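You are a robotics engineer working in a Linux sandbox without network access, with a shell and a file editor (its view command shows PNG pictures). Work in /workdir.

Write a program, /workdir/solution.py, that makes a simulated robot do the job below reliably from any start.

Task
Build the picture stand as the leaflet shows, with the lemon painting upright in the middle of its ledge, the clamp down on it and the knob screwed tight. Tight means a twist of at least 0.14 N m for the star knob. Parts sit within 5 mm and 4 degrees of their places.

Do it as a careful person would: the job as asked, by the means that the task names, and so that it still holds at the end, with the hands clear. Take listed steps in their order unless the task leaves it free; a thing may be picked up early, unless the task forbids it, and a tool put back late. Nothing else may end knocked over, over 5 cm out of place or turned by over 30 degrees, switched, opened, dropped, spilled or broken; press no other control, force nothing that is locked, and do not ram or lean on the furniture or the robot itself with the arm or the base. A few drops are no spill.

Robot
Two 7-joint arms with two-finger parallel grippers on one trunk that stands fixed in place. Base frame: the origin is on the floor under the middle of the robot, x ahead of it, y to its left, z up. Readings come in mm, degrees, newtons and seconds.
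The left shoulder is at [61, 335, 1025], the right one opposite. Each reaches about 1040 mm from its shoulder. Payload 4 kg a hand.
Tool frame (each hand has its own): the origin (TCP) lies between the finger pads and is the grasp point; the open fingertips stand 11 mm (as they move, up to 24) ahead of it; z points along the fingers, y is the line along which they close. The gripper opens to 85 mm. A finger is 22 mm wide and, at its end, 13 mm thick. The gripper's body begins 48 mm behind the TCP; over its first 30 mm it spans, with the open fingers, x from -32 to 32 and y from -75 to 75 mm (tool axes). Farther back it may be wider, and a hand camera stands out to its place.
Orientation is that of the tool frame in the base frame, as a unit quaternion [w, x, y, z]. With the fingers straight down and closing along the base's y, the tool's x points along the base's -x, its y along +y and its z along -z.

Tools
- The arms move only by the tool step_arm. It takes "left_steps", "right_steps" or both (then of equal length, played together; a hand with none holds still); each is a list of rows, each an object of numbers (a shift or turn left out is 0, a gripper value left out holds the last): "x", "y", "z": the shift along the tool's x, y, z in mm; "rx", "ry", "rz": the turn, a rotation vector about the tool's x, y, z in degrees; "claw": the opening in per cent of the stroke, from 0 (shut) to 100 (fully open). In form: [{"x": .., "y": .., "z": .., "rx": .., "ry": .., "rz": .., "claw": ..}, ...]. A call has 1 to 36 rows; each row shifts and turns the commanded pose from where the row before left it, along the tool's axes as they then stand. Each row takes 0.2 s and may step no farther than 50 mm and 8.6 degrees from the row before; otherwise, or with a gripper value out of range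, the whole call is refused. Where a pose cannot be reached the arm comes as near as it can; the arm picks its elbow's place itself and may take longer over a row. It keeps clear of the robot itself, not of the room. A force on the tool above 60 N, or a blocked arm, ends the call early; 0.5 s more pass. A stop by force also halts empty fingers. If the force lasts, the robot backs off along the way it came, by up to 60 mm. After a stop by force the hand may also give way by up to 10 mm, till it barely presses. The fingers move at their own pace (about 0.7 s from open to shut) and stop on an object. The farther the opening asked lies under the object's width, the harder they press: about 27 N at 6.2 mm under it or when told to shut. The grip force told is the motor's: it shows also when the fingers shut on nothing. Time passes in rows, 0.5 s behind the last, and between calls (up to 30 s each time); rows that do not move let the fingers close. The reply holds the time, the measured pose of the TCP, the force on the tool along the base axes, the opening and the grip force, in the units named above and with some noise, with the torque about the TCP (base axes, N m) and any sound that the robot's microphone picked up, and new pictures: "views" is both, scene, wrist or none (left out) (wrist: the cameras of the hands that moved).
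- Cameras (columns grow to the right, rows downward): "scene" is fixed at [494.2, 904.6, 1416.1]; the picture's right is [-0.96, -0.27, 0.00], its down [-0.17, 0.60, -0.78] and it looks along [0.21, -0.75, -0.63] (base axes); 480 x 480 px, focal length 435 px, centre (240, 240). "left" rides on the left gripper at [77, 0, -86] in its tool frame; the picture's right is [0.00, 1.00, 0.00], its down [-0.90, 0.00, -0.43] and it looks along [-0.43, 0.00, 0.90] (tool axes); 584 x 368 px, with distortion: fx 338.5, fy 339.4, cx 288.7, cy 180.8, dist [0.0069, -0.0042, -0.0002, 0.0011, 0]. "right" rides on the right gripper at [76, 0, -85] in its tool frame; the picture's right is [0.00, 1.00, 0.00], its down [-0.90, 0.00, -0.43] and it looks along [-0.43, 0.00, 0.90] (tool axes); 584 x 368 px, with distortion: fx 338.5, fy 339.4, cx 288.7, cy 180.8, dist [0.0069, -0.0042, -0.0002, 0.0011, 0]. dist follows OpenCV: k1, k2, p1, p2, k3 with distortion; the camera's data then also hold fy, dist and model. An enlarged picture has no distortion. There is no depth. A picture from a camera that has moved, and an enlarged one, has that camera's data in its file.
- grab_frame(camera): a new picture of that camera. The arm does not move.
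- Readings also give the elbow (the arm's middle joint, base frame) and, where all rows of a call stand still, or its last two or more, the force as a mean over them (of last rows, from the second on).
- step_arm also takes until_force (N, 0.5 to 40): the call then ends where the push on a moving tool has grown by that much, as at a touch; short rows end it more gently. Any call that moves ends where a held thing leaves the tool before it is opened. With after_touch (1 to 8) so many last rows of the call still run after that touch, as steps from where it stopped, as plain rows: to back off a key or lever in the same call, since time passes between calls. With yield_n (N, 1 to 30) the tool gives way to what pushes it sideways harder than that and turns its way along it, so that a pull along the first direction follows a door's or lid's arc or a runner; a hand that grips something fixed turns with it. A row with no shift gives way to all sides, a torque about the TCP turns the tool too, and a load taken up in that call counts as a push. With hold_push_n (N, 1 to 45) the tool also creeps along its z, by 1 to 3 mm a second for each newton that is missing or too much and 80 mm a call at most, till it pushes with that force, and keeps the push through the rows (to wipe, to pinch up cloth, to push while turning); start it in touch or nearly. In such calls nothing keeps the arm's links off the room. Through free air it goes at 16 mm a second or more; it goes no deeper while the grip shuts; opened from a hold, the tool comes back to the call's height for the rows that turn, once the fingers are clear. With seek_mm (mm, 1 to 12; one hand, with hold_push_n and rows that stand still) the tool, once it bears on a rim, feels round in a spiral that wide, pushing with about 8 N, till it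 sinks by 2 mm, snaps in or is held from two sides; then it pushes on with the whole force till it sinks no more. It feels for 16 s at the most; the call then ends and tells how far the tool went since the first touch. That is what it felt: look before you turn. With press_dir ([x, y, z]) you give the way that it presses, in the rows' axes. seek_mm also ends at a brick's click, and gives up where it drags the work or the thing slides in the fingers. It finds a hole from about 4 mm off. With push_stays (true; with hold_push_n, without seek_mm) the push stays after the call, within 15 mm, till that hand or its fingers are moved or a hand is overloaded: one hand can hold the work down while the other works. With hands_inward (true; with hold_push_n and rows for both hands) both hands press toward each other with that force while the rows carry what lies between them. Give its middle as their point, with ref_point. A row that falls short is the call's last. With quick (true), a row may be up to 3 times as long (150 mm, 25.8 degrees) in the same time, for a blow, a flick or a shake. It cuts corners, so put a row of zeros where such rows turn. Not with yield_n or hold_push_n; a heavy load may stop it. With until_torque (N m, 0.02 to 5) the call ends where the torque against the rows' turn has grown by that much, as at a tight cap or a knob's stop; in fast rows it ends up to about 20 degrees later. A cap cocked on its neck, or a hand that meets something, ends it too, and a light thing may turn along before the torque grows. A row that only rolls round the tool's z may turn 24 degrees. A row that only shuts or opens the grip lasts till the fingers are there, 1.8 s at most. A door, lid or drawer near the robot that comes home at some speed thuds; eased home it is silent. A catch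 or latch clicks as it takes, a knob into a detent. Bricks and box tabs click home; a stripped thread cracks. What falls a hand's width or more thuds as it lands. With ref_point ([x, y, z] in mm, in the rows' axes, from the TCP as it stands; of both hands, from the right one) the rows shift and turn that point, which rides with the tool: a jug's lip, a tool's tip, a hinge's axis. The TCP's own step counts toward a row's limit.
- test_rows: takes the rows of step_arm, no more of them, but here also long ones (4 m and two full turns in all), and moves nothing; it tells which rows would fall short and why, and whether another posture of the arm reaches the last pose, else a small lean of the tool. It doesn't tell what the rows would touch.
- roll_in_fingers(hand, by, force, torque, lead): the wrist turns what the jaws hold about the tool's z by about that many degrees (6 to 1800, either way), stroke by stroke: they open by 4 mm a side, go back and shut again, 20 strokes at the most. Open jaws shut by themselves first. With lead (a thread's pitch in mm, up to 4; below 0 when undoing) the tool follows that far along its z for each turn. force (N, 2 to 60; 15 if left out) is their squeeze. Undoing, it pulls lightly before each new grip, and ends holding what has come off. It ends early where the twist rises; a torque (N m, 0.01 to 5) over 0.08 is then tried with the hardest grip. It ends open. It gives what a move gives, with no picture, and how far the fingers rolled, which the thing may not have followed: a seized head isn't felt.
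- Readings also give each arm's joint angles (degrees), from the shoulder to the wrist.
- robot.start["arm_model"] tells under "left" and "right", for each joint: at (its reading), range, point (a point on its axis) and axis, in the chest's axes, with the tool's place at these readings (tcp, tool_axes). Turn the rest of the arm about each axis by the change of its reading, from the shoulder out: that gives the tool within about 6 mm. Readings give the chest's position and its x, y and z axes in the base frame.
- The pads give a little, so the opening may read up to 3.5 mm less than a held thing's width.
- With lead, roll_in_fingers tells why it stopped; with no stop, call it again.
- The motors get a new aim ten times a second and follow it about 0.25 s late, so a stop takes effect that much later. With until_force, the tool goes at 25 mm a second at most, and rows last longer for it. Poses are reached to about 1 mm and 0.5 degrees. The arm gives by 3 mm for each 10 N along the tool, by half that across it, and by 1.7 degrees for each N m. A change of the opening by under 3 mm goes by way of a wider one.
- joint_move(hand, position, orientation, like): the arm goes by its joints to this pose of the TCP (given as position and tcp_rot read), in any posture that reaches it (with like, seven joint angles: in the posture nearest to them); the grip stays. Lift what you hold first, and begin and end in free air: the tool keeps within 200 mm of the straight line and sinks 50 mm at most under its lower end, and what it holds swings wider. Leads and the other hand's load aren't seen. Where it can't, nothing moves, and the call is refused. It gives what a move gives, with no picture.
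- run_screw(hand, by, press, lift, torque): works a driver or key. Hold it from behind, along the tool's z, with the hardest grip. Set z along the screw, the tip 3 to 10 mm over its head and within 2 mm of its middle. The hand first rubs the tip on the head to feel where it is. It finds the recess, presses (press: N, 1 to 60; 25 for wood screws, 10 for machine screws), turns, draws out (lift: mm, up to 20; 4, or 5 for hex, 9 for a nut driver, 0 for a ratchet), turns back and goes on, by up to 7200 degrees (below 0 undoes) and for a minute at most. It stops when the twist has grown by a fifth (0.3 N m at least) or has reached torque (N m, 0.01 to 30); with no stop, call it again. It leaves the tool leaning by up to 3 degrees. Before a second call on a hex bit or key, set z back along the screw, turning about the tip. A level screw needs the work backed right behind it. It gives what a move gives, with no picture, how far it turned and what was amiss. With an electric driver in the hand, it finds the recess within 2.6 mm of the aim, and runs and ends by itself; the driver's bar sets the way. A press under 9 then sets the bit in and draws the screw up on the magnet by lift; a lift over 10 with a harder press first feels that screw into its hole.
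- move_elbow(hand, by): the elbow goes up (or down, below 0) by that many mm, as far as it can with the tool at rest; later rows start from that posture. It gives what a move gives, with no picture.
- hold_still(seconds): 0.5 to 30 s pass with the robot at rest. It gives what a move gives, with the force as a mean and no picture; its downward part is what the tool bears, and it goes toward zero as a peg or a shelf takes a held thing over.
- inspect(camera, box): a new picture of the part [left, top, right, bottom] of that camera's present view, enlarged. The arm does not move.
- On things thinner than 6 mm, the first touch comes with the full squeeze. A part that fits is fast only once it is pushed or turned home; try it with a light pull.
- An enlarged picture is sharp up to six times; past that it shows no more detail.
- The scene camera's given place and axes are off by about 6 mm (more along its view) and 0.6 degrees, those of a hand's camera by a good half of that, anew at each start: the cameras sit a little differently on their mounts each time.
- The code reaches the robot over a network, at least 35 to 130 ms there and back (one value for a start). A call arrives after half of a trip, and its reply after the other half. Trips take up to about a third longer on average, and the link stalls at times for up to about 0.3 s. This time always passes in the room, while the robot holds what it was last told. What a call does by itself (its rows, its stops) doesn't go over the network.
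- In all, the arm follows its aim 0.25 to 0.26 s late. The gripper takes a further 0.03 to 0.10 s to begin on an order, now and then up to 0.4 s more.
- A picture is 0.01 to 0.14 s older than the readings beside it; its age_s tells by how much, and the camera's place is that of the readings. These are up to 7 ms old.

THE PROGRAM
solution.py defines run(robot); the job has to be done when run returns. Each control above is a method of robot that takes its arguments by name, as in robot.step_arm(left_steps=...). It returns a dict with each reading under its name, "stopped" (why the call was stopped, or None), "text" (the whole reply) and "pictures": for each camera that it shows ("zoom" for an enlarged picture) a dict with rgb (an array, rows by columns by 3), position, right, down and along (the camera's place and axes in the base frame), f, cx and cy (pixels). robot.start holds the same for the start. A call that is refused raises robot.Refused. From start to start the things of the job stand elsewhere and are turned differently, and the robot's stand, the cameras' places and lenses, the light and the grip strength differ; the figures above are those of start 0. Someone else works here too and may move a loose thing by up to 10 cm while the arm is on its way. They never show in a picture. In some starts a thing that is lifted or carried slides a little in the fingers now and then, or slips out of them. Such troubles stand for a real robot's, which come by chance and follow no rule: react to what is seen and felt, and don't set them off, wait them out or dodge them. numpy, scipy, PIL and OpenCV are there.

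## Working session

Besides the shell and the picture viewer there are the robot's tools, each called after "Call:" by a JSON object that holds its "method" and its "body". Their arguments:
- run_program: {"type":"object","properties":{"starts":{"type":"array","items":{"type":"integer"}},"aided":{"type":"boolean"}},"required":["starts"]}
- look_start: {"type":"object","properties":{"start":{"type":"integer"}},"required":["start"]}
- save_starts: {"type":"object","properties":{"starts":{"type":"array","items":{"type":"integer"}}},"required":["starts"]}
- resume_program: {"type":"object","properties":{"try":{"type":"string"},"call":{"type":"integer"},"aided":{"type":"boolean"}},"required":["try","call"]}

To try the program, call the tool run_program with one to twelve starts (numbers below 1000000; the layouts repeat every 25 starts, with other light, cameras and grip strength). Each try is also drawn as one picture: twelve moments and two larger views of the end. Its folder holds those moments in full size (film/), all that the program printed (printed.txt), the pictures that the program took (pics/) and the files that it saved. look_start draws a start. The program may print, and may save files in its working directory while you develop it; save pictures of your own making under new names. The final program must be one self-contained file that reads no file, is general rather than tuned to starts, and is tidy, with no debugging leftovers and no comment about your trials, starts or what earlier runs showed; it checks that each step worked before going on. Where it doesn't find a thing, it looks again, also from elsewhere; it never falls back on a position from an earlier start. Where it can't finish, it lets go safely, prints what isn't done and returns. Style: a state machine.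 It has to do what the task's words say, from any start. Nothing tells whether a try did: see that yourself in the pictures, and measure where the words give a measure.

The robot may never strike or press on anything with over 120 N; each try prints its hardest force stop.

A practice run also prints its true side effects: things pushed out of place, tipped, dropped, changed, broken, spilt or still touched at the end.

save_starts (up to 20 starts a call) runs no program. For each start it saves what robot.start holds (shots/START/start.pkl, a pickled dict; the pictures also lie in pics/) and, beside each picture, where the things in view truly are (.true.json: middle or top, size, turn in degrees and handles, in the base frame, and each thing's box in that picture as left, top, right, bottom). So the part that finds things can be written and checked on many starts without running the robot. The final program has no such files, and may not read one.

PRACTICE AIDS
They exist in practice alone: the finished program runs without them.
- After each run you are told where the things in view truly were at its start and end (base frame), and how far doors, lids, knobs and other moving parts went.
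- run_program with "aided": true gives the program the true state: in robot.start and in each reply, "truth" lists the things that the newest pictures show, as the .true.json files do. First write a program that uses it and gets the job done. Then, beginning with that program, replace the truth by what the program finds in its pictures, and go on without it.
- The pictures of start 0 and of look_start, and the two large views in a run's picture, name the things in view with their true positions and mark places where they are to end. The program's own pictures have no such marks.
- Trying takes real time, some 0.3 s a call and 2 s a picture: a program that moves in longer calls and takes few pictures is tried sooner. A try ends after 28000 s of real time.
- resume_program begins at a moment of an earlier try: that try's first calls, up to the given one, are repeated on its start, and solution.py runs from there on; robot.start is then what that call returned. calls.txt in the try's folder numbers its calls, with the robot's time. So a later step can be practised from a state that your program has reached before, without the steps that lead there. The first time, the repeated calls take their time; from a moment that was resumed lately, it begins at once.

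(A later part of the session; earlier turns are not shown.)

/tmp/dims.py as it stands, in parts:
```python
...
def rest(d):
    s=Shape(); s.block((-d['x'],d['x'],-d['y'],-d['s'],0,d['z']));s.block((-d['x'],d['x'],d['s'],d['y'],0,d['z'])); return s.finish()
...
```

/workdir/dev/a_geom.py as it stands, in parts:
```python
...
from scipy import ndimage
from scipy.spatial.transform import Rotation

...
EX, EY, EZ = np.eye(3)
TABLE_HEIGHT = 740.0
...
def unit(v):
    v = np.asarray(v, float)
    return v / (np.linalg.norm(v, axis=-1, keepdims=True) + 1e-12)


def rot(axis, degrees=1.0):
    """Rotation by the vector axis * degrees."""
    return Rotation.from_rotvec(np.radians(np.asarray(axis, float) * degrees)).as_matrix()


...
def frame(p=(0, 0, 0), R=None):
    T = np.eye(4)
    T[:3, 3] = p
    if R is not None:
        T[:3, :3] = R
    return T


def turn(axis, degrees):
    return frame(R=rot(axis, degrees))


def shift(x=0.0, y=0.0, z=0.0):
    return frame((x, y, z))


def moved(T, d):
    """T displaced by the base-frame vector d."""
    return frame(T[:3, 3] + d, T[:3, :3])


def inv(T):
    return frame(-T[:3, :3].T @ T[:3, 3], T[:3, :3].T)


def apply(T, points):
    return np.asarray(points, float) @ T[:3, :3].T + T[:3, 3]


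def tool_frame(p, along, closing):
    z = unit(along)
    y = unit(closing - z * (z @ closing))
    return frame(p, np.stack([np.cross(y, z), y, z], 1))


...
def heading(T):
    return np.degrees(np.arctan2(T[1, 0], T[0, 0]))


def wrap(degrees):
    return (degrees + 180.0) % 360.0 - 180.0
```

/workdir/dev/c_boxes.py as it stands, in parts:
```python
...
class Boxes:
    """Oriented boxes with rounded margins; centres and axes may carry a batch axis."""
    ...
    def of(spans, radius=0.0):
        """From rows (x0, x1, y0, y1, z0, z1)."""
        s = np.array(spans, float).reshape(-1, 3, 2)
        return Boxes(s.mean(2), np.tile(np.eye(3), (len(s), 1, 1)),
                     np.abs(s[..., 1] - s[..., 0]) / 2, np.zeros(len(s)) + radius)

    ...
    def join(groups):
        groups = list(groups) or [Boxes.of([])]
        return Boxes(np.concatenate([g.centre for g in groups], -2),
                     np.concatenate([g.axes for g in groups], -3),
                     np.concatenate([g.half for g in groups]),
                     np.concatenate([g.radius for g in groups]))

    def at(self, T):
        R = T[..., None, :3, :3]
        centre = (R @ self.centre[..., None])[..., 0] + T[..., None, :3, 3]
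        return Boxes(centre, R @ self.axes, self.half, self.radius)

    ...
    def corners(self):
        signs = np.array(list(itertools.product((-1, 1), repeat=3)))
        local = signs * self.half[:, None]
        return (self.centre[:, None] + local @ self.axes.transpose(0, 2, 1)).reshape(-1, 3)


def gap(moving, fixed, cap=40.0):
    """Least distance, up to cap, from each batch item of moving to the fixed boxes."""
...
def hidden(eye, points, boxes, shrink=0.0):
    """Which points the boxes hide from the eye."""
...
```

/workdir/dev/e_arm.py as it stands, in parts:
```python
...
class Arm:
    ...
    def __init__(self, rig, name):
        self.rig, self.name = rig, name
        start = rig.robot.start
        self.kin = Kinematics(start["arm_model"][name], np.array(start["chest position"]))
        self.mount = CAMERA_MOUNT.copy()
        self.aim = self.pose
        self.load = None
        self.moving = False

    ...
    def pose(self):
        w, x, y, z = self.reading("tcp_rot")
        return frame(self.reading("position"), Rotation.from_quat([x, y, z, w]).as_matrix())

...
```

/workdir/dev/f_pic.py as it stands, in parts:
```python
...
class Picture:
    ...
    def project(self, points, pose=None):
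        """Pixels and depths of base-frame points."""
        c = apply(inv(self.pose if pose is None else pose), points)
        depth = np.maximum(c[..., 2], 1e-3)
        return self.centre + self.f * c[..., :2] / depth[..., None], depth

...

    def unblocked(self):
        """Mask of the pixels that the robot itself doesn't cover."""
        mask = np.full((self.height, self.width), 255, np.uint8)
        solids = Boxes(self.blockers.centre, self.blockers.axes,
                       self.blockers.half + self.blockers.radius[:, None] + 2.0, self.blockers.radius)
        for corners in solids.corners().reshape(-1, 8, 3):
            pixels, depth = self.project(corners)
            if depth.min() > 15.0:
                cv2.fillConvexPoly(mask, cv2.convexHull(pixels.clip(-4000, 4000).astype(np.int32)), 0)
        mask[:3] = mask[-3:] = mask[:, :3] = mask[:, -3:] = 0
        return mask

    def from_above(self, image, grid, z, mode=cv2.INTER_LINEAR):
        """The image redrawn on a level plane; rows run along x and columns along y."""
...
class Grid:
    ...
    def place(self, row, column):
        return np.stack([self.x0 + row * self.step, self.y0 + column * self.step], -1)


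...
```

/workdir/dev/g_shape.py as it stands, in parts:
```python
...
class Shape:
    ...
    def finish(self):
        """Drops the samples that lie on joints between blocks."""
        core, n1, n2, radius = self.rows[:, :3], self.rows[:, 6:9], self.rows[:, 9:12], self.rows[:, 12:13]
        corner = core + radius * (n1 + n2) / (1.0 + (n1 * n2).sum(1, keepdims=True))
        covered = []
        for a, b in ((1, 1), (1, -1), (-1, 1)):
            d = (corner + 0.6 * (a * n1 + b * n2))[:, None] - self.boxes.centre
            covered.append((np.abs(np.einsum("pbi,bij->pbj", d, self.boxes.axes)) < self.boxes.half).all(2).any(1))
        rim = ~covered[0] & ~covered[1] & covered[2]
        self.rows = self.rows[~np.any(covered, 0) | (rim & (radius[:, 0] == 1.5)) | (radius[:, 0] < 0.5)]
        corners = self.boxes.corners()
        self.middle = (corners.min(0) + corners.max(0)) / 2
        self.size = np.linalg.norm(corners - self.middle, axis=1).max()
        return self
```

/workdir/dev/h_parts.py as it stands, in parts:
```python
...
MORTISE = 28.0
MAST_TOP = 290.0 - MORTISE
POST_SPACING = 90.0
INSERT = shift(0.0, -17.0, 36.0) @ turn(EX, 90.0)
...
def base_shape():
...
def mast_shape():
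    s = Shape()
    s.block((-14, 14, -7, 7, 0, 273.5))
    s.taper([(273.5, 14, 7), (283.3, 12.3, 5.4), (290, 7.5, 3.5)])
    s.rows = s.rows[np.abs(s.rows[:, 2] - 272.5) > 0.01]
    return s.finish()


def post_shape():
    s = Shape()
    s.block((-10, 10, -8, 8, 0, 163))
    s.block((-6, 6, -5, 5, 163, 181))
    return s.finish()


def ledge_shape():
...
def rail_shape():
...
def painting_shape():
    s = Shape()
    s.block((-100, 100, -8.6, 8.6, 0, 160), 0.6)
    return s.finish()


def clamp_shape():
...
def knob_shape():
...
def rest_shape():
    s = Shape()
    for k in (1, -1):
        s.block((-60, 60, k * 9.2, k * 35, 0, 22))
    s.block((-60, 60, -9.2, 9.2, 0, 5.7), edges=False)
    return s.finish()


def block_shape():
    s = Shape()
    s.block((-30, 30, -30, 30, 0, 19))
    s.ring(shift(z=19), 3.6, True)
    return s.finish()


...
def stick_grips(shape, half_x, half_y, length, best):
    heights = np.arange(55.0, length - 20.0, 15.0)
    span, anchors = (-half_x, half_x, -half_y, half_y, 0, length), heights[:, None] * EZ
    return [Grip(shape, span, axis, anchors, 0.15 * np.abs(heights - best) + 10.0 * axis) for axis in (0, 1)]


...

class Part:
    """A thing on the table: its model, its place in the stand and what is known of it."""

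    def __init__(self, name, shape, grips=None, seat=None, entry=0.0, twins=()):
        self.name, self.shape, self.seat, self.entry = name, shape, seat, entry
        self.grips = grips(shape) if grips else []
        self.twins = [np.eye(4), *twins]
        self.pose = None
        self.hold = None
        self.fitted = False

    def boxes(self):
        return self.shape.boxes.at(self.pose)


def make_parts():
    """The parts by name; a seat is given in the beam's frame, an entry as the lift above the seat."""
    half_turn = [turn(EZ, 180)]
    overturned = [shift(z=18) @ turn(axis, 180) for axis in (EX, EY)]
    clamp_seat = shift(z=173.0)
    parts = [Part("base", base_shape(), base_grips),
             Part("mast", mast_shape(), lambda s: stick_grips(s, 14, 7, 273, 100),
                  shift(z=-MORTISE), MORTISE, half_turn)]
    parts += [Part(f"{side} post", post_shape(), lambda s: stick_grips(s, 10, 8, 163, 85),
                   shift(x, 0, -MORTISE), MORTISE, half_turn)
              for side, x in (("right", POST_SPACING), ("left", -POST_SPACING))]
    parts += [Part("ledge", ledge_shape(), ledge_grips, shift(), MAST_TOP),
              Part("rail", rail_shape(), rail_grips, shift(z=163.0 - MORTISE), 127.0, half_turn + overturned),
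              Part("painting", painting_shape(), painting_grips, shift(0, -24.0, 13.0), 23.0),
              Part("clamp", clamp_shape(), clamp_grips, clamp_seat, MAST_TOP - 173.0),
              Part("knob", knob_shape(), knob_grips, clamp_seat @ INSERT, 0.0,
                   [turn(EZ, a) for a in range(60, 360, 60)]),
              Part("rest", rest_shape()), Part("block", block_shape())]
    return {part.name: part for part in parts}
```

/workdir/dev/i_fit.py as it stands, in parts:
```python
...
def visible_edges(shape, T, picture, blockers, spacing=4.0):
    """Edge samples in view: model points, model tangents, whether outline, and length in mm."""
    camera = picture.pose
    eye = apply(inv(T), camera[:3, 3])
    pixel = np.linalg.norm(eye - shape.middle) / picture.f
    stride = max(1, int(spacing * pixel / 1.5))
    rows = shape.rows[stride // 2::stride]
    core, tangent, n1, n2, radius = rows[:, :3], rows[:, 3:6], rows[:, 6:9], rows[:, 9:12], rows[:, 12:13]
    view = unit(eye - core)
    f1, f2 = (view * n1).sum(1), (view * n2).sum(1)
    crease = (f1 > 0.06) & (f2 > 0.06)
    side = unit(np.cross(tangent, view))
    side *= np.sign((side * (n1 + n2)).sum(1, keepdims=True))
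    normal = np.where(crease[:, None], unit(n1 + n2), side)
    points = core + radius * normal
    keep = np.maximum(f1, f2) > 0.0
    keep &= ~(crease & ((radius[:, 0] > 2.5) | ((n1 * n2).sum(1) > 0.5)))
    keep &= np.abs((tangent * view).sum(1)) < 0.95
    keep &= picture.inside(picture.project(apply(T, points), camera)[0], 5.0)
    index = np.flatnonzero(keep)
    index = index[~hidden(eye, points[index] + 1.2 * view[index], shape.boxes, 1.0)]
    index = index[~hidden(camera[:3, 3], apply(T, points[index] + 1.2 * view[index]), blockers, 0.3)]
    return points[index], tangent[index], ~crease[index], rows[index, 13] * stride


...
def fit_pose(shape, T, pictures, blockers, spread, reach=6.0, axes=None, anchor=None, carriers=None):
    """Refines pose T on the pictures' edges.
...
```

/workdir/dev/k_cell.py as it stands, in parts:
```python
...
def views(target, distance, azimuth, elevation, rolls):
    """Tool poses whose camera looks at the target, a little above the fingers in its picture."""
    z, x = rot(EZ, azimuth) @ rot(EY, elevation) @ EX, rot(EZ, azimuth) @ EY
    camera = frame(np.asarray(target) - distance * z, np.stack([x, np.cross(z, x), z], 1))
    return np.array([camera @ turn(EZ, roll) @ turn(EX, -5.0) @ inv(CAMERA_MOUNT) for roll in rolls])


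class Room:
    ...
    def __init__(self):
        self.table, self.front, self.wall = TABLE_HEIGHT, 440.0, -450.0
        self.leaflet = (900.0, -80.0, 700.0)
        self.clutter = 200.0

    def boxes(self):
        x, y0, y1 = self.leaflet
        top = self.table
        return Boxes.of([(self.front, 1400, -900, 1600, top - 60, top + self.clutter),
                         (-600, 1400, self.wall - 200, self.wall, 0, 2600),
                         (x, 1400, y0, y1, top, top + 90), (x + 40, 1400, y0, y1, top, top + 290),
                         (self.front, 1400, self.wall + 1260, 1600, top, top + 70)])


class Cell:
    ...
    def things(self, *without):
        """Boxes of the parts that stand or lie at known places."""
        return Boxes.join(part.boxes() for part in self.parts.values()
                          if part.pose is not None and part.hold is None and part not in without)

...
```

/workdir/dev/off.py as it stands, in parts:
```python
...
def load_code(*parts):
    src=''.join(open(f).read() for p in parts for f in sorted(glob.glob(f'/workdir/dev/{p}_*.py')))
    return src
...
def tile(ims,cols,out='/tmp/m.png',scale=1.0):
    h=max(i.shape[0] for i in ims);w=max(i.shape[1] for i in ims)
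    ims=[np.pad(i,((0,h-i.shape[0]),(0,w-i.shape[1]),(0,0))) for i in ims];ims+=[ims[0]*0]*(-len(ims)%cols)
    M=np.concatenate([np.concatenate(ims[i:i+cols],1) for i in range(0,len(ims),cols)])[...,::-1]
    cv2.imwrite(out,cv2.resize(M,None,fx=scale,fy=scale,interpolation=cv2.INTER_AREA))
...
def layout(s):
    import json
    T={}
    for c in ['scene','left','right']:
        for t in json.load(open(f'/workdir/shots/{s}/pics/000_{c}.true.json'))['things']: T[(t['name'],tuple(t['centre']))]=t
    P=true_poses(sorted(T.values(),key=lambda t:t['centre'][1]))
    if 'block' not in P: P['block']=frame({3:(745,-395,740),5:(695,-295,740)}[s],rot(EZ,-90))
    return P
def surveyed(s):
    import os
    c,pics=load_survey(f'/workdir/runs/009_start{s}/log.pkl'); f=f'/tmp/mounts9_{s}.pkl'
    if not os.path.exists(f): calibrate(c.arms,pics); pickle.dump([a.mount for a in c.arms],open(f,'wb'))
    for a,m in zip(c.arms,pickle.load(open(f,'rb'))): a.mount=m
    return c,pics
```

```bash
cd /workdir; cat > dev/j_find.py <<'E'
# ------------------------------------------------------------ finding things

DIRECTIONS = 16
LEMON_SPOTS = {"lemon": ((-35, 48), (35, 48), (0, 72)), "teal": ((-70, 130), (70, 130), (40, 145), (-40, 145)),
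               "cloth": ((-85, 12), (85, 12))}


def table_colour(pictures, table):
    grid = Grid(560.0, 900.0, -420.0, 600.0, 8.0)
    return np.median(np.concatenate([
        p.from_above(p.tone, grid, table)[p.from_above(p.unblocked(), grid, table, cv2.INTER_NEAREST) > 0]
        for p in pictures]), 0)


def colour_of(picture, material, blur=1.0):
    """An image in which the material stands out from the table, and a mask of where it may be."""
    ratio = cv2.GaussianBlur(picture.tone, (0, 0), blur) / picture.arm.table_colour + 0.02
    light, blue = ratio.mean(2), ratio[..., 2] / ratio[..., 0]
    if material == "beech":
        return np.log(light), (light > 1.06) & (blue < 1.13)
    if material == "walnut":
        return -1.5 * np.log(light), (light < 0.97) & (blue < 1.1)
    if material == "plastic":
        return np.log(blue), (light < 1.15) & (blue > 1.17) & (blue < 1.42)
    if material == "canvas":
        return np.log(blue), blue > 1.12
    masks = {"teal": blue > 1.4, "lemon": blue < 0.75, "cloth": (blue > 1.07) & (blue < 1.35),
             "paper": (light > 1.15) & (blue > 1.13), "off table": blue > 1.09}
    return light, masks[material]


class Overhead:
    """Where a material and its edges lie on level planes, by the vote of several pictures."""

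    def __init__(self, pictures, grid, material, hiders=None):
        self.grid, self.layers, self.sources = grid, {}, []
        for picture in pictures:
            scale = (picture.pose[2, 3] - TABLE_HEIGHT + 40.0) / picture.f
            contrast, mask = colour_of(picture, material, float(np.clip(0.6 * grid.step / scale, 0.8, 6.0)))
            seen = picture.unblocked(hiders) > 0
            self.sources.append((picture, np.dstack([contrast, mask, seen]).astype(np.float32)))

    def layer(self, z):
        """Edge strength by outward direction, the material's share, and the number of views."""
        z = 4.0 * round(z / 4.0)
        if z not in self.layers:
            total = np.zeros((4,) + self.grid.shape, np.float32)
            for picture, image in self.sources:
                contrast, mask, seen = cv2.split(picture.from_above(image, self.grid, z))
                seen = cv2.erode((seen > 0.99).astype(np.float32), np.ones((3, 3)))
                gx, gy = (-cv2.Sobel(contrast, cv2.CV_32F, *order, scale=0.125) for order in ((0, 1), (1, 0)))
                norm = np.sqrt(gx ** 2 + gy ** 2 + 0.03 ** 2)
                total += seen * np.stack([gx / norm, gy / norm, mask, seen])
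            gx, gy, share = total[:3] / np.maximum(total[3], 1.0)
            size = np.hypot(gx, gy) + 1e-6
            angles = np.arange(DIRECTIONS) * 2 * np.pi / DIRECTIONS
            edges = [np.maximum(gx * float(np.cos(a)) + gy * float(np.sin(a)), 0) ** 3 / size ** 2 for a in angles]
            self.layers[z] = [cv2.dilate(e, np.ones((2, 2))) for e in edges], share, total[3]
        return self.layers[z]


def top_outline(shape, rest):
    """Points of a resting shape's outline from above, with outward angles and weights."""
    rows = shape.rows
    n1, n2, tangent = (rows[:, k:k + 3] @ rest[:3, :3].T for k in (6, 9, 3))
    outward = unit(np.cross(tangent, EZ))
    outward *= np.sign((outward * (n1 + n2)).sum(1, keepdims=True))
    points = apply(rest, rows[:, :3]) + rows[:, 12:13] * (outward + 0.5 * EZ)
    keep = (np.maximum(n1[:, 2], n2[:, 2]) > 0.3) & (np.minimum(n1[:, 2], n2[:, 2]) < 0.1)
    keep &= (np.abs(tangent[:, 2]) < 0.7) & (np.abs((outward * (n1 + n2)).sum(1)) > 0.3)
    beside = points + 2.5 * outward
    beside[:, 2] = -5.0
    keep &= ~hidden(1e5 * EZ, beside, shape.boxes.at(rest))
    points, angle = points[keep], np.arctan2(outward[keep, 1], outward[keep, 0])
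    side = np.round(angle / (np.pi / 2) + 0.01).astype(int) % 4
    chosen = [np.flatnonzero(side == k) for k in range(4)]
    chosen = [c[np.linspace(0, len(c) - 1, min(len(c) // 2 + 1, 12)).astype(int)] for c in chosen if len(c)]
    return [(points[c], angle[c]) for c in chosen]


def likely_poses(part, rest, overhead, table, count=6):
    """The best matches of a resting part's outline, as (score, pose)."""
    grid, sides = overhead.grid, top_outline(part.shape, rest)
    period = 360.0
    for twin in part.lookalikes:
        R = (rest @ twin @ inv(rest))[:3, :3]
        if R[2, 2] > 0.99 and abs(heading(R)) > 1.0:
            period = min(period, abs(heading(R)))
    reach = max(np.linalg.norm(points[:, :2], axis=1).max() for points, _ in sides)
    yaws = np.linspace(0.0, period, int(np.radians(period) * max(reach, 35.0) / (2.2 * grid.step)) + 1)[:-1]
    pad, (h, w) = int(reach / grid.step) + 4, grid.shape
    padded = {}

    def shifted(z, index, xy):
        key = round(z / 4.0), index
        if key not in padded:
            edges, share, _ = overhead.layer(z)
            padded[key] = np.pad(share if index is None else edges[index], pad)
        r, c = np.round(xy / grid.step).astype(int) + pad
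        return padded[key][r:r + h, c:c + w]

    peaks = []
    for yaw in yaws:
        R = rot(EZ, yaw)[:2, :2]
        edge, inside = np.ones((h, w), np.float32), np.zeros((h, w), np.float32)
        for points, angles in sides:
            angles = angles + np.radians(yaw)
            bins = np.round(angles * DIRECTIONS / (2 * np.pi)).astype(int) % DIRECTIONS
            spots, heights = points[:, :2] @ R.T, table + points[:, 2]
            inner = spots - 4.5 * np.c_[np.cos(angles), np.sin(angles)]
            edge *= 0.15 + sum(shifted(*v) for v in zip(heights, bins, spots)) / len(spots)
            inside += sum(shifted(z, None, xy) for z, xy in zip(heights[::3], inner[::3])) / len(inner[::3])
        score = (edge ** (1.0 / len(sides)) - 0.15) * (0.3 + 0.7 * inside / len(sides))
        for _ in range(3):
            _, best, _, (c, r) = cv2.minMaxLoc(score)
            peaks.append((best, *grid.place(r - 0.5, c - 0.5), yaw))
            cv2.circle(score, (c, r), int(15.0 / grid.step), 0.0, -1)
    kept = []
    for peak in sorted(peaks, reverse=True):
        if len(kept) < count and all(np.hypot(peak[1] - k[1], peak[2] - k[2]) > 14.0
                                     or abs(wrap((peak[3] - k[3]) * 360.0 / period)) * period / 360.0 > 20.0
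                                     for k in kept):
            kept.append(peak)
    return [(score, frame((x, y, table), rot(EZ, yaw)) @ rest) for score, x, y, yaw in kept]


def lemons_seen(T, pictures, blockers):
    """From -1 to 1: how well the colours on the painting's face agree with the pose T."""
    votes = []
    for picture, solids in zip(pictures, blockers):
        eye = picture.pose[:3, 3]
        if unit(apply(inv(T), eye) - 80.0 * EZ)[1] > -0.2:
            continue
        for material, spots in LEMON_SPOTS.items():
            points = apply(T, [(x, -9.0, z) for x, z in spots])
            pixels = picture.project(points)[0]
            pixels = pixels[picture.inside(pixels, 3.0) & ~hidden(eye, points, solids)].round().astype(int)
            if len(pixels):
                votes += list(2.0 * colour_of(picture, material)[1][pixels[:, 1], pixels[:, 0]] - 1.0)
    return sum(votes) / (len(votes) + 2.0)


def survey_room(room, pictures):
    """Finds the table's front edge, the wall at its right end and the leaflet's foot."""
    grid = Grid(380.0, 1200.0, -800.0, 800.0, 4.0)
    xs, ys = grid.place(np.arange(grid.shape[0]), np.zeros(grid.shape[0]))[:, 0], grid.y0 + 4.0 * np.arange(grid.shape[1])
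    _, off, views_seen = Overhead(pictures, grid, "off table").layer(room.table)

    def border(places, share, seen):
        """Where, along the places, what isn't the table gives way to the table."""
        vote = np.cumsum((2.0 * share - 1.0) * np.minimum(seen, 20.0))
        return places[np.argmax(vote)] + grid.step / 2 if vote.max() > 40.0 else None

    seen = views_seen > 0
    middle = seen & (np.abs(ys - 50.0) < 450.0)
    room.front = border(xs[xs < 700], *(v[xs < 700] for v in share_of(off, middle, 1))) or room.front
    band = seen & ((xs > room.front + 30.0) & (xs < 900.0))[:, None]
    wall = border(ys[ys < -400], *(v[ys < -400] for v in share_of(off, band, 0)))
    room.wall = room.wall if wall is None else wall + 5.0
    paper = (Overhead(pictures, grid, "paper").layer(room.table)[1] > 0.7) & (xs > 760.0)[:, None] & (ys > room.wall + 200.0)
    paper = ndimage.binary_opening(ndimage.binary_closing(paper, iterations=2), iterations=2)
    labels, n = ndimage.label(paper)
    if n:
        sheet = labels == 1 + np.argmax(np.bincount(labels.ravel())[1:])
        foot = np.c_[xs[sheet.argmax(0)], ys][sheet.any(0)]
        room.place_leaflet(foot)


def share_of(values, where, axis):
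    count = where.sum(axis)
    return (values * where).sum(axis) / np.maximum(count, 1), count


E
python3 - <<'E'
s=open('/workdir/dev/f_pic.py').read()
s=s.replace('''    def unblocked(self):
        """Mask of the pixels that the robot itself doesn't cover."""
        mask = np.full((self.height, self.width), 255, np.uint8)
        solids = Boxes(self.blockers.centre, self.blockers.axes,
                       self.blockers.half + self.blockers.radius[:, None] + 2.0, self.blockers.radius)
''','''    def unblocked(self, hiders=None):
        """Mask of the pixels that neither the robot nor the hiders cover."""
        mask = np.full((self.height, self.width), 255, np.uint8)
        b = self.blockers if hiders is None else Boxes.join([self.blockers, hiders])
        solids = Boxes(b.centre, b.axes, b.half + b.radius[:, None] + 2.0, b.radius)
''')
open('/workdir/dev/f_pic.py','w').write(s)
s=open('/workdir/dev/e_arm.py').read()
s=s.replace('''        self.aim = self.pose
        self.load = None
''','''        self.table_colour = None
        self.aim = self.pose
        self.load = None
''',1)
open('/workdir/dev/e_arm.py','w').write(s)
s=open('/workdir/dev/a_geom.py').read()
s=s.replace("from scipy.spatial.transform","from scipy.spatial import ConvexHull\nfrom scipy.spatial.transform")
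open('/workdir/dev/a_geom.py','w').write(s)
s=open('/workdir/dev/g_shape.py').read()
s=s.replace('''        self.size = np.linalg.norm(corners - self.middle, axis=1).max()
        return self
''','''        self.size = np.linalg.norm(corners - self.middle, axis=1).max()
        return self

    def resting_poses(self, twins):
        """The ways it can lie on a table, centred over the origin, the steadiest first."""
        points = self.boxes.corners()
        weight = np.average(self.boxes.centre, 0, self.boxes.half.prod(1))
        found = []
        for plane in np.unique(ConvexHull(points).equations.round(4), axis=0):
            down, height = plane[:3], -(plane[:3] @ weight + plane[3])
            if any((twin[:3, :3] @ down) @ other > 0.97 for twin in twins for _, other, _ in found):
                continue
            R = tool_frame((0, 0, 0), -down, np.cross(-down, EX if abs(down[0]) < 0.8 else EY))[:3, :3].T
            foot = ((points - weight) @ R.T)[np.abs(points @ down + plane[3]) < 0.3, :2]
            margin = -ConvexHull(foot, qhull_options="QJ").equations[:, 2].max()
            if margin > 0.11 * height:
                middle = R @ self.middle
                found.append((margin / height, down, frame((-middle[0], -middle[1], -plane[3]), R)))
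        return [T for _, _, T in sorted(found, key=lambda f: -f[0])]
''')
open('/workdir/dev/g_shape.py','w').write(s)
s=open('/workdir/dev/i_fit.py').read()
s=s.replace('''    keep &= picture.inside(picture.project(apply(T, points), camera)[0], 5.0)
''','''    placed = apply(T, points)
    keep &= picture.inside(picture.project(placed, camera)[0], 5.0) & (placed[:, 2] > TABLE_HEIGHT + 3.5)
''')
open('/workdir/dev/i_fit.py','w').write(s)
s=open('/workdir/dev/h_parts.py').read()
a=s.index('class Part:')
s=s[:a]+'''class Part:
    """A thing on the table: its model, its place in the stand and what is known of it.

    The seat is given in the beam's frame, and the entry is the lift above the seat at which the
    part first meets the stand. Twins are the turns that leave it the same.
    """

    def __init__(self, name, shape, material, usual, grips=None, seat=None, entry=0.0, twins=()):
        self.name, self.shape, self.material, self.seat, self.entry = name, shape, material, seat, entry
        self.grips = grips(shape) if grips else []
        self.twins = self.lookalikes = [np.eye(4), *twins]
        self.rests = [moved(usual, -apply(usual, shape.middle) * (1, 1, 0))]
        self.rests += [T for T in shape.resting_poses(self.twins)
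                       if all(T[2, :3] @ (usual @ twin)[2, :3] < 0.97 for twin in self.twins)]
        self.pose = None
        self.hold = None
        self.fitted = False

    def boxes(self):
        return self.shape.boxes.at(self.pose)


def half_turns(height):
    return [turn(EZ, 180)] + [shift(z=height) @ turn(axis, 180) for axis in (EX, EY)]


def make_parts():
    upright, lying, clamp_seat = np.eye(4), turn(EX, -90), shift(z=173.0)
    parts = [Part("base", base_shape(), "beech", upright, base_grips),
             Part("mast", mast_shape(), "beech", shift(z=7) @ lying, lambda s: stick_grips(s, 14, 7, 273, 100),
                  shift(z=-MORTISE), MORTISE, [turn(EZ, 180)])]
    parts += [Part(f"{side} post", post_shape(), "beech", shift(z=8) @ lying,
                   lambda s: stick_grips(s, 10, 8, 163, 85), shift(x, 0, -MORTISE), MORTISE, [turn(EZ, 180)])
              for side, x in (("right", POST_SPACING), ("left", -POST_SPACING))]
    parts += [Part("ledge", ledge_shape(), "beech", upright, ledge_grips, shift(), MAST_TOP),
              Part("rail", rail_shape(), "beech", upright, rail_grips, shift(z=163.0 - MORTISE), 127.0,
                   half_turns(18.0)),
              Part("painting", painting_shape(), "canvas", shift(z=6), painting_grips, shift(0, -24.0, 13.0), 23.0),
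              Part("clamp", clamp_shape(), "beech", shift(z=16.4) @ lying, clamp_grips, clamp_seat, MAST_TOP - 173.0),
              Part("knob", knob_shape(), "plastic", upright, knob_grips, clamp_seat @ INSERT, 0.0,
                   [turn(EZ, a) for a in range(60, 360, 60)]),
              Part("rest", rest_shape(), "walnut", upright, twins=[turn(EZ, 180)]),
              Part("block", block_shape(), "walnut", upright, twins=[turn(EZ, a) for a in (90, 180, 270)])]
    parts = {part.name: part for part in parts}
    parts["painting"].lookalikes = [np.eye(4)] + half_turns(160.0)
    return parts


'''
open('/workdir/dev/h_parts.py','w').write(s)
s=open('/workdir/dev/k_cell.py').read()
s=s.replace('''        self.leaflet = (900.0, -80.0, 700.0)
''','''        self.leaflet, self.leaflet_half = shift(900.0, 300.0), 400.0
''').replace('''    def boxes(self):
        x, y0, y1 = self.leaflet
        top = self.table
        return Boxes.of([(self.front, 1400, -900, 1600, top - 60, top + self.clutter),
                         (-600, 1400, self.wall - 200, self.wall, 0, 2600),
                         (x, 1400, y0, y1, top, top + 90), (x + 40, 1400, y0, y1, top, top + 290),
                         (self.front, 1400, self.wall + 1260, 1600, top, top + 70)])
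''','''    def place_leaflet(self, foot):
        """From points on the near outline of its white sheet, most of which lie on its foot."""
        fits = []
        for angle in np.arange(-30.0, 30.5, 1.0):
            local = foot @ rot(EZ, angle)[:2, :2]
            near = np.percentile(local[:, 0], 8)
            fits.append(((np.abs(local[:, 0] - near) < 6.0).sum(), angle, near))
        count, angle, near = max(fits)
        if count > 50:
            local = foot @ rot(EZ, angle)[:2, :2]
            along = local[local[:, 0] < near + 15.0, 1]
            self.leaflet = turn(EZ, angle) @ shift(near - 5.0, (along.min() + along.max()) / 2)
            self.leaflet_half = max(np.ptp(along) / 2 + 15.0, 450.0 - np.ptp(along) / 2)

    def boxes(self):
        top, half = self.table, self.leaflet_half
        leaflet = Boxes.of([(x, 300, -half, half, top, top + z) for x, z in ((0, 70), (25, 150), (55, 285))])
        return Boxes.join([leaflet.at(self.leaflet),
                           Boxes.of([(self.front, 1400, -900, 1600, top - 60, top + self.clutter),
                                     (-600, 1400, self.wall - 200, self.wall, 0, 2600),
                                     (self.front, 1400, self.wall + 1260, 1600, top, top + 70)])])
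''')
open('/workdir/dev/k_cell.py','w').write(s)
E
cat > /tmp/t5.py <<'E'
exec(open('/workdir/dev/off.py').read()); exec(load_code(*'abcdefghijk'))
np.set_printoptions(precision=2,suppress=True,linewidth=170)
def err(part,T,P):
    names=[n for n in P if n.split()[-1]==part.name.split()[-1]]
    return min(np.linalg.norm(apply(T@w,part.shape.boxes.corners())-apply(P[n],part.shape.boxes.corners()),axis=1).max() for n in names for w in part.lookalikes)
for s in map(int,sys.argv[1:]):
    c,pics=surveyed(s); P=layout(s)
    if s==0:
        for p in c.parts.values(): print(p.name,[r[2,:] for r in p.rests])
    for a in c.arms: a.table_colour=table_colour([p for p in pics if p.arm is a],740)
    t=time.time(); survey_room(c.room,pics); r=c.room
    print('==',s,r.front,r.wall,P['block'][:2,3],r.leaflet[:2,3],heading(r.leaflet),r.leaflet_half,round(time.time()-t,1))
    g=Grid(r.front-10,1100,r.wall,r.wall+1260,2.5); O={}
    for n in ['base','painting','ledge','mast','rail','right post','clamp','block','knob']:
        p=c.parts[n];t=time.time()
        if p.material not in O: O[p.material]=Overhead(pics,g,p.material)
        C=likely_poses(p,p.rests[0],O[p.material],740,5)
        print(f'{n:10s}',' '.join(f'{sc:.2f}/{err(p,T,P):<5.1f}' for sc,T in C),round(time.time()-t,1))
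E
python3 /tmp/t5.py 0 3 8
```

```text
base [array([0., 0., 1., 0.]), array([-0.  , -0.09, -1.  , 47.25]), array([ -0. ,   1. ,   0. , 102.3]), array([ -0. ,  -1. ,  -0. , 102.3])]
mast [array([ 0., -1.,  0.,  7.]), array([ 1.,  0.,  0., 14.])]
right post [array([ 0., -1.,  0.,  8.]), array([ 1.,  0.,  0., 10.])]
left post [array([ 0., -1.,  0.,  8.]), array([ 1.,  0.,  0., 10.])]
ledge [array([0., 0., 1., 0.]), array([-0.  ,  0.45, -0.9 , 38.42]), array([-0.,  1., -0., 44.]), array([-0. , -1. ,  0. , 16.7])]
rail [array([0., 0., 1., 0.]), array([-0.,  1., -0., 14.])]
painting [array([0., 0., 1., 6.]), array([-0. , -1. ,  0. ,  8.6]), array([-0. ,  1. , -0. ,  8.6])]
clamp [array([ 0. , -1. ,  0. , 16.4]), array([ 1.,  0.,  0., 25.]), array([-1.,  0.,  0., 25.]), array([ 0.  ,  0.87, -0.5 , 41.24]), array([-0.  , -0.16,  0.99,  2.61]), array([ 0.,  0., -1., 54.])]
knob [array([0., 0., 1., 0.]), array([ 0. ,  0. , -1. , 42.7]), array([ 0.87,  0.5 , -0.  , 12.06])]
rest [array([0., 0., 1., 0.]), array([-0., -0., -1., 22.]), array([ 0.,  1., -0., 35.]), array([ 1., -0.,  0., 60.])]
block [array([0., 0., 1., 0.]), array([ 0.,  0., -1., 19.]), array([ 1.,  0.,  0., 30.])]
== 0 486.0 -573.0 [ 695. -295.] [950.36 285.76] 1.0 243.96156517203426 0.4
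base       0.89/4.0   0.40/382.9 0.36/350.8 0.32/376.9 0.32/92.9  1.6
painting   0.37/17.4  0.37/324.5 0.33/613.5 0.32/557.6 0.31/555.6 0.5
ledge      0.87/3.2   0.58/224.5 0.53/857.9 0.40/948.2 0.29/595.1 0.9
mast       0.83/4.4   0.78/292.4 0.57/376.4 0.55/136.9 0.54/495.7 0.9
rail       0.87/3.6   0.76/856.2 0.49/411.8 0.49/28.9  0.48/317.4 0.4
right post 0.89/2.7   0.75/3.4   0.61/182.5 0.59/200.1 0.57/182.5 0.6
clamp      0.80/1.9   0.58/215.5 0.55/216.0 0.47/51.7  0.40/170.8 0.5
block      0.53/405.1 0.42/7.3   0.39/382.2 0.38/60.8  0.33/744.9 0.2
knob       0.81/7.7   0.57/2.4   0.44/481.6 0.43/477.0 0.35/454.3 0.2
== 3 534.0 -673.0 [ 745. -395.] [976.05 128.9 ] 10.999999999999998 242.87893074312092 0.4
base       0.87/4.6   0.38/356.6 0.37/381.4 0.34/376.6 0.34/422.7 1.4
painting   0.55/3.2   0.52/34.0  0.49/94.6  0.44/123.5 0.44/286.9 0.5
ledge      0.82/3.8   0.50/966.0 0.44/223.1 0.32/896.2 0.31/693.6 0.8
mast       0.81/2.8   0.72/292.2 0.53/312.2 0.52/23.0  0.51/271.6 0.7
rail       0.87/1.8   0.69/895.1 0.51/345.5 0.46/360.7 0.45/26.3  0.3
right post 0.78/3.7   0.74/3.6   0.58/201.2 0.57/183.2 0.56/183.5 0.4
clamp      0.74/3.8   0.48/279.4 0.43/299.2 0.39/59.8  0.39/248.1 0.3
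block      0.54/320.9 0.46/7.5   0.42/261.4 0.41/310.3 0.38/242.7 0.2
knob       0.85/9.1   0.54/3.1   0.44/509.2 0.38/526.1 0.36/510.4 0.2
== 8 486.0 -577.0 [ 695. -295.] [914.77 258.41] -9.0 243.81854456738495 0.3
base       0.92/4.2   0.39/385.2 0.38/30.8  0.36/386.1 0.35/349.1 1.2
painting   0.37/5.3   0.35/70.6  0.33/537.7 0.33/465.6 0.33/216.7 0.4
ledge      0.91/2.5   0.53/856.4 0.48/224.1 0.40/880.5 0.34/445.0 0.7
mast       0.85/3.3   0.77/292.3 0.58/319.6 0.58/253.2 0.57/118.0 0.7
rail       0.89/2.9   0.84/852.7 0.50/257.0 0.45/267.5 0.43/31.6  0.3
right post 0.77/3.6   0.77/3.3   0.66/201.6 0.61/181.6 0.57/181.6 0.5
clamp      0.78/2.1   0.48/252.4 0.47/566.2 0.46/521.9 0.45/50.6  0.4
block      0.47/4.3   0.46/376.5 0.41/369.8 0.35/222.1 0.34/504.5 0.2
knob       0.79/9.1   0.64/3.8   0.39/461.0 0.35/269.0 0.31/466.3 0.2
```

```bash
cd /workdir; python3 - <<'E'
s=open('/workdir/dev/j_find.py').read()
s=s.replace('''        return np.log(blue), blue > 1.12
''','''        return np.clip((blue - 1.3) / 0.2, 0.0, 1.0) * light ** 2 * 0.5, blue > 1.35
''')
s=s.replace('''def survey_room(''','''def refit(part, T, pictures, things, reach=6.0, shift_spread=4.0):
    """Refines the pose of a part that lies on the table."""
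    blockers = [Boxes.join([p.blockers, things]) for p in pictures]
    spread = (shift_spread, shift_spread, 0, 0, 0, 1.5 + 50.0 * shift_spread / part.shape.size)
    return fit_pose(part.shape, T, pictures, blockers, spread, reach)


def locate(part, pictures, overhead, rests, things, table):
    """The best reading of where a part lies, clear of the known things, as (quality, fit)."""
    candidates = [c for rest in rests for c in likely_poses(part, rest, overhead, table, 8)]
    candidates.sort(key=lambda c: -c[0])
    candidates = [(score, T) for score, T in candidates if gap(part.shape.boxes.at(T[None]), things)[0] > -5.0]
    results = [(0.0, None)]
    for score, T in candidates[:5]:
        if score < max(0.2, 0.7 * candidates[0][0]):
            break
        fit = refit(part, T, pictures, things)
        quality = np.sqrt(score * fit.support) * min(1.0, fit.seen / 60.0)
        if part.material == "canvas":
            blockers = [Boxes.join([p.blockers, things]) for p in pictures]
            agreement, k = max((lemons_seen(fit.pose @ twin, pictures, blockers), -k)
                               for k, twin in enumerate(part.lookalikes))
            fit.pose, quality = fit.pose @ part.lookalikes[-k], quality * (0.8 + 0.3 * agreement)
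        results.append((quality, fit))
    print("   ", part.name, [round(float(r[0]), 2) for r in results[1:]])  # DEV
    return max(results, key=lambda r: r[0])


def survey_room(''')
open('/workdir/dev/j_find.py','w').write(s)
E
cat > /tmp/t5.py <<'E'
exec(open('/workdir/dev/off.py').read()); exec(load_code(*'abcdefghijk').replace('print("   ", part.name, [round(float(r[0]), 2) for r in results[1:]])','global Q;Q=[round(float(r[0]), 2) for r in results[1:]]'))
np.set_printoptions(precision=2,suppress=True,linewidth=170)
def err(part,T,P):
    names=[n for n in P if n.split()[-1]==part.name.split()[-1]]
    if part.name=='knob': return np.linalg.norm(T[:3,3]-P['knob'][:3,3])
    return min(np.linalg.norm(apply(T@w,part.shape.boxes.corners())-apply(P[n],part.shape.boxes.corners()),axis=1).max() for n in names for w in part.twins)
for s in map(int,sys.argv[1:]):
    c,pics=surveyed(s); P=layout(s)
    for a in c.arms: a.table_colour=table_colour([p for p in pics if p.arm is a],740)
    t=time.time(); survey_room(c.room,pics); r=c.room; out=[]
    g=Grid(r.front-10,1100,r.wall,r.wall+1260,2.5); O={}
    for n in ['base','painting','ledge','mast','rail','right post','left post','clamp','knob','block']:
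        p=c.parts[n]
        if p.material not in O: O[p.material]=Overhead(pics,g,p.material)
        q,f=locate(p,pics,O[p.material],p.rests[:1],c.things(),740)
        p.pose=f.pose; out.append(f'{n[:5]} {err(p,f.pose,P):.1f} {Q[:3]}')
        if n=='painting': c.parts['rest'].pose=f.pose@shift(z=-6)
    print('==',s,r.front-P['block'][0,3],r.wall-P['block'][1,3],r.leaflet[:2,3],round(heading(r.leaflet)),round(r.leaflet_half),round(time.time()-t,1),'; '.join(out))
E
(python3 /tmp/t5.py 0 1 2 3 4 5 > /tmp/o1 & python3 /tmp/t5.py 6 7 8 9 10 11 >/tmp/o2; wait); cat /tmp/o1 /tmp/o2
```

```text
== 0 -209.0 -278.0 [950.36 285.76] 1 244 7.3 base 1.4 [0.81]; paint 0.9 [0.58]; ledge 0.2 [0.87]; mast 0.8 [0.83, 0.78]; rail 0.6 [0.86]; right 0.7 [0.81, 0.72]; left  1.0 [0.72, 0.63, 0.62]; clamp 0.7 [0.68]; knob 0.4 [0.66, 0.54]; block 5.6 [0.33, 0.37]
== 1 -209.0 -280.0 [923.96 258.77] 5 245 7.1 base 1.4 [0.82]; paint 1.4 [0.79]; ledge 0.8 [0.85]; mast 0.8 [0.81, 0.76, 0.52]; rail 1.3 [0.86]; right 0.8 [0.78, 0.75, 0.63]; left  1.0 [0.75, 0.6, 0.61]; clamp 0.7 [0.67]; knob 0.7 [0.69, 0.37]; block 5.5 [0.42, 0.36, 0.41]
== 2 -209.0 -280.0 [863.88 222.52] 6 245 7.0 base 0.5 [0.82]; paint 1.0 [0.83]; ledge 1.4 [0.89]; mast 1.5 [0.86, 0.79]; rail 1.1 [0.93]; right 0.4 [0.79, 0.75, 0.66]; left  0.9 [0.75, 0.62, 0.62]; clamp 0.8 [0.51]; knob 0.4 [0.73, 0.61]; block 330.4 [0.34, 0.31, 0.28]
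== 3 -211.0 -278.0 [976.05 128.9 ] 11 243 6.6 base 2.0 [0.8]; paint 1.2 [0.78]; ledge 0.6 [0.85]; mast 2.1 [0.81, 0.74]; rail 1.5 [0.87]; right 1.4 [0.77, 0.75, 0.63]; left  1.0 [0.75, 0.63, 0.57]; clamp 1.3 [0.64]; knob 0.8 [0.69]; block 0.6 [0.49, 0.33, 0.24]
== 4 -209.0 -280.0 [927.53 260.99] 4 244 7.9 base 1.3 [0.75]; paint 0.7 [0.62]; ledge 0.9 [0.83, 0.34]; mast 1.0 [0.82, 0.74]; rail 1.0 [0.89]; right 0.9 [0.82, 0.77]; left  1.6 [0.77, 0.62]; clamp 0.8 [0.64]; knob 0.6 [0.65]; block 0.5 [0.52, 0.31, 0.29]
== 5 -209.0 -330.0 [888.08 198.56] -2 244 9.7 base 1.0 [0.78]; paint 1.5 [0.2, 0.44, 0.1]; ledge 1.6 [0.88]; mast 0.4 [0.84, 0.75]; rail 1.1 [0.88]; right 0.8 [0.76, 0.76, 0.59]; left  1.1 [0.76, 0.59]; clamp 0.6 [0.61]; knob 0.2 [0.69]; block 798.6 [0.22, 0.41]
== 6 -211.0 -280.0 [942.86 223.45] 11 244 7.0 base 1.1 [0.82]; paint 0.7 [0.62]; ledge 1.4 [0.87]; mast 1.3 [0.85, 0.78, 0.54]; rail 0.3 [0.88]; right 1.0 [0.77, 0.77, 0.62]; left  0.7 [0.77, 0.62]; clamp 1.1 [0.67]; knob 0.5 [0.68, 0.42]; block 303.1 [0.46, 0.39, 0.45]
== 7 -209.0 -282.0 [927.34 305.68] 9 244 7.1 base 1.5 [0.83]; paint 0.8 [0.76]; ledge 0.2 [0.88]; mast 0.6 [0.85, 0.76]; rail 0.9 [0.84]; right 1.3 [0.79, 0.77, 0.61]; left  1.3 [0.77, 0.62, 0.64]; clamp 1.3 [0.64]; knob 0.7 [0.72, 0.63]; block 335.2 [0.41, 0.37, 0.37]
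== 8 -209.0 -282.0 [914.77 258.41] -9 244 7.0 base 0.8 [0.8]; paint 0.7 [0.61]; ledge 0.5 [0.84]; mast 0.9 [0.84, 0.78]; rail 0.8 [0.88]; right 1.2 [0.73, 0.72, 0.66]; left  0.7 [0.72, 0.6]; clamp 0.3 [0.67]; knob 0.1 [0.67, 0.39]; block 0.9 [0.48, 0.26, 0.32]
== 9 -211.0 -280.0 [969.52 368.86] -3 242 6.7 base 1.6 [0.8]; paint 0.9 [0.64]; ledge 1.2 [0.85]; mast 1.2 [0.87, 0.77]; rail 1.2 [0.88]; right 1.3 [0.72, 0.68, 0.59]; left  1.5 [0.68, 0.57, 0.55]; clamp 0.6 [0.65]; knob 0.8 [0.7]; block 0.5 [0.31, 0.41, 0.47]
== 10 -209.0 -278.0 [924.75 270.53] -2 244 8.2 base 1.7 [0.79]; paint 1.2 [0.83]; ledge 1.6 [0.82]; mast 1.0 [0.83, 0.76]; rail 1.1 [0.86]; right 1.0 [0.76, 0.76, 0.59]; left  1.2 [0.76, 0.63]; clamp 0.4 [0.7]; knob 0.2 [0.67]; block 0.7 [0.52, 0.3, 0.32]
== 11 -209.0 -278.0 [863.48 279.16] -4 243 8.5 base 0.7 [0.79]; paint 0.5 [0.64]; ledge 1.2 [0.85]; mast 1.2 [0.85, 0.79]; rail 1.6 [0.84]; right 1.1 [0.77, 0.75, 0.57]; left  1.9 [0.75, 0.6, 0.61]; clamp 0.8 [0.66]; knob 0.6 [0.71, 0.43]; block 1.2 [0.3, 0.46, 0.29]
```

```bash
cd /workdir; cat > /tmp/t6.py <<'E'
exec(open('/workdir/dev/off.py').read()); exec(load_code(*'abcdefghijk'))
ims=[]
for s in (2,6,7):
    c,pics=surveyed(s)
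    for a in c.arms: a.table_colour=table_colour([p for p in pics if p.arm is a],740)
    p=pics[2]; r=np.log(cv2.GaussianBlur(p.tone,(0,0),1.2)/p.arm.table_colour+.02)
    k=r[...,0]+r[...,2]-2*r[...,1]
    ims+=[p.rgb,np.dstack([np.clip(100+k*2000,0,255).astype(np.uint8)]*3)]
tile(ims,2,scale=.9)
E
python3 /tmp/t6.py
```

```text
(no output)
```

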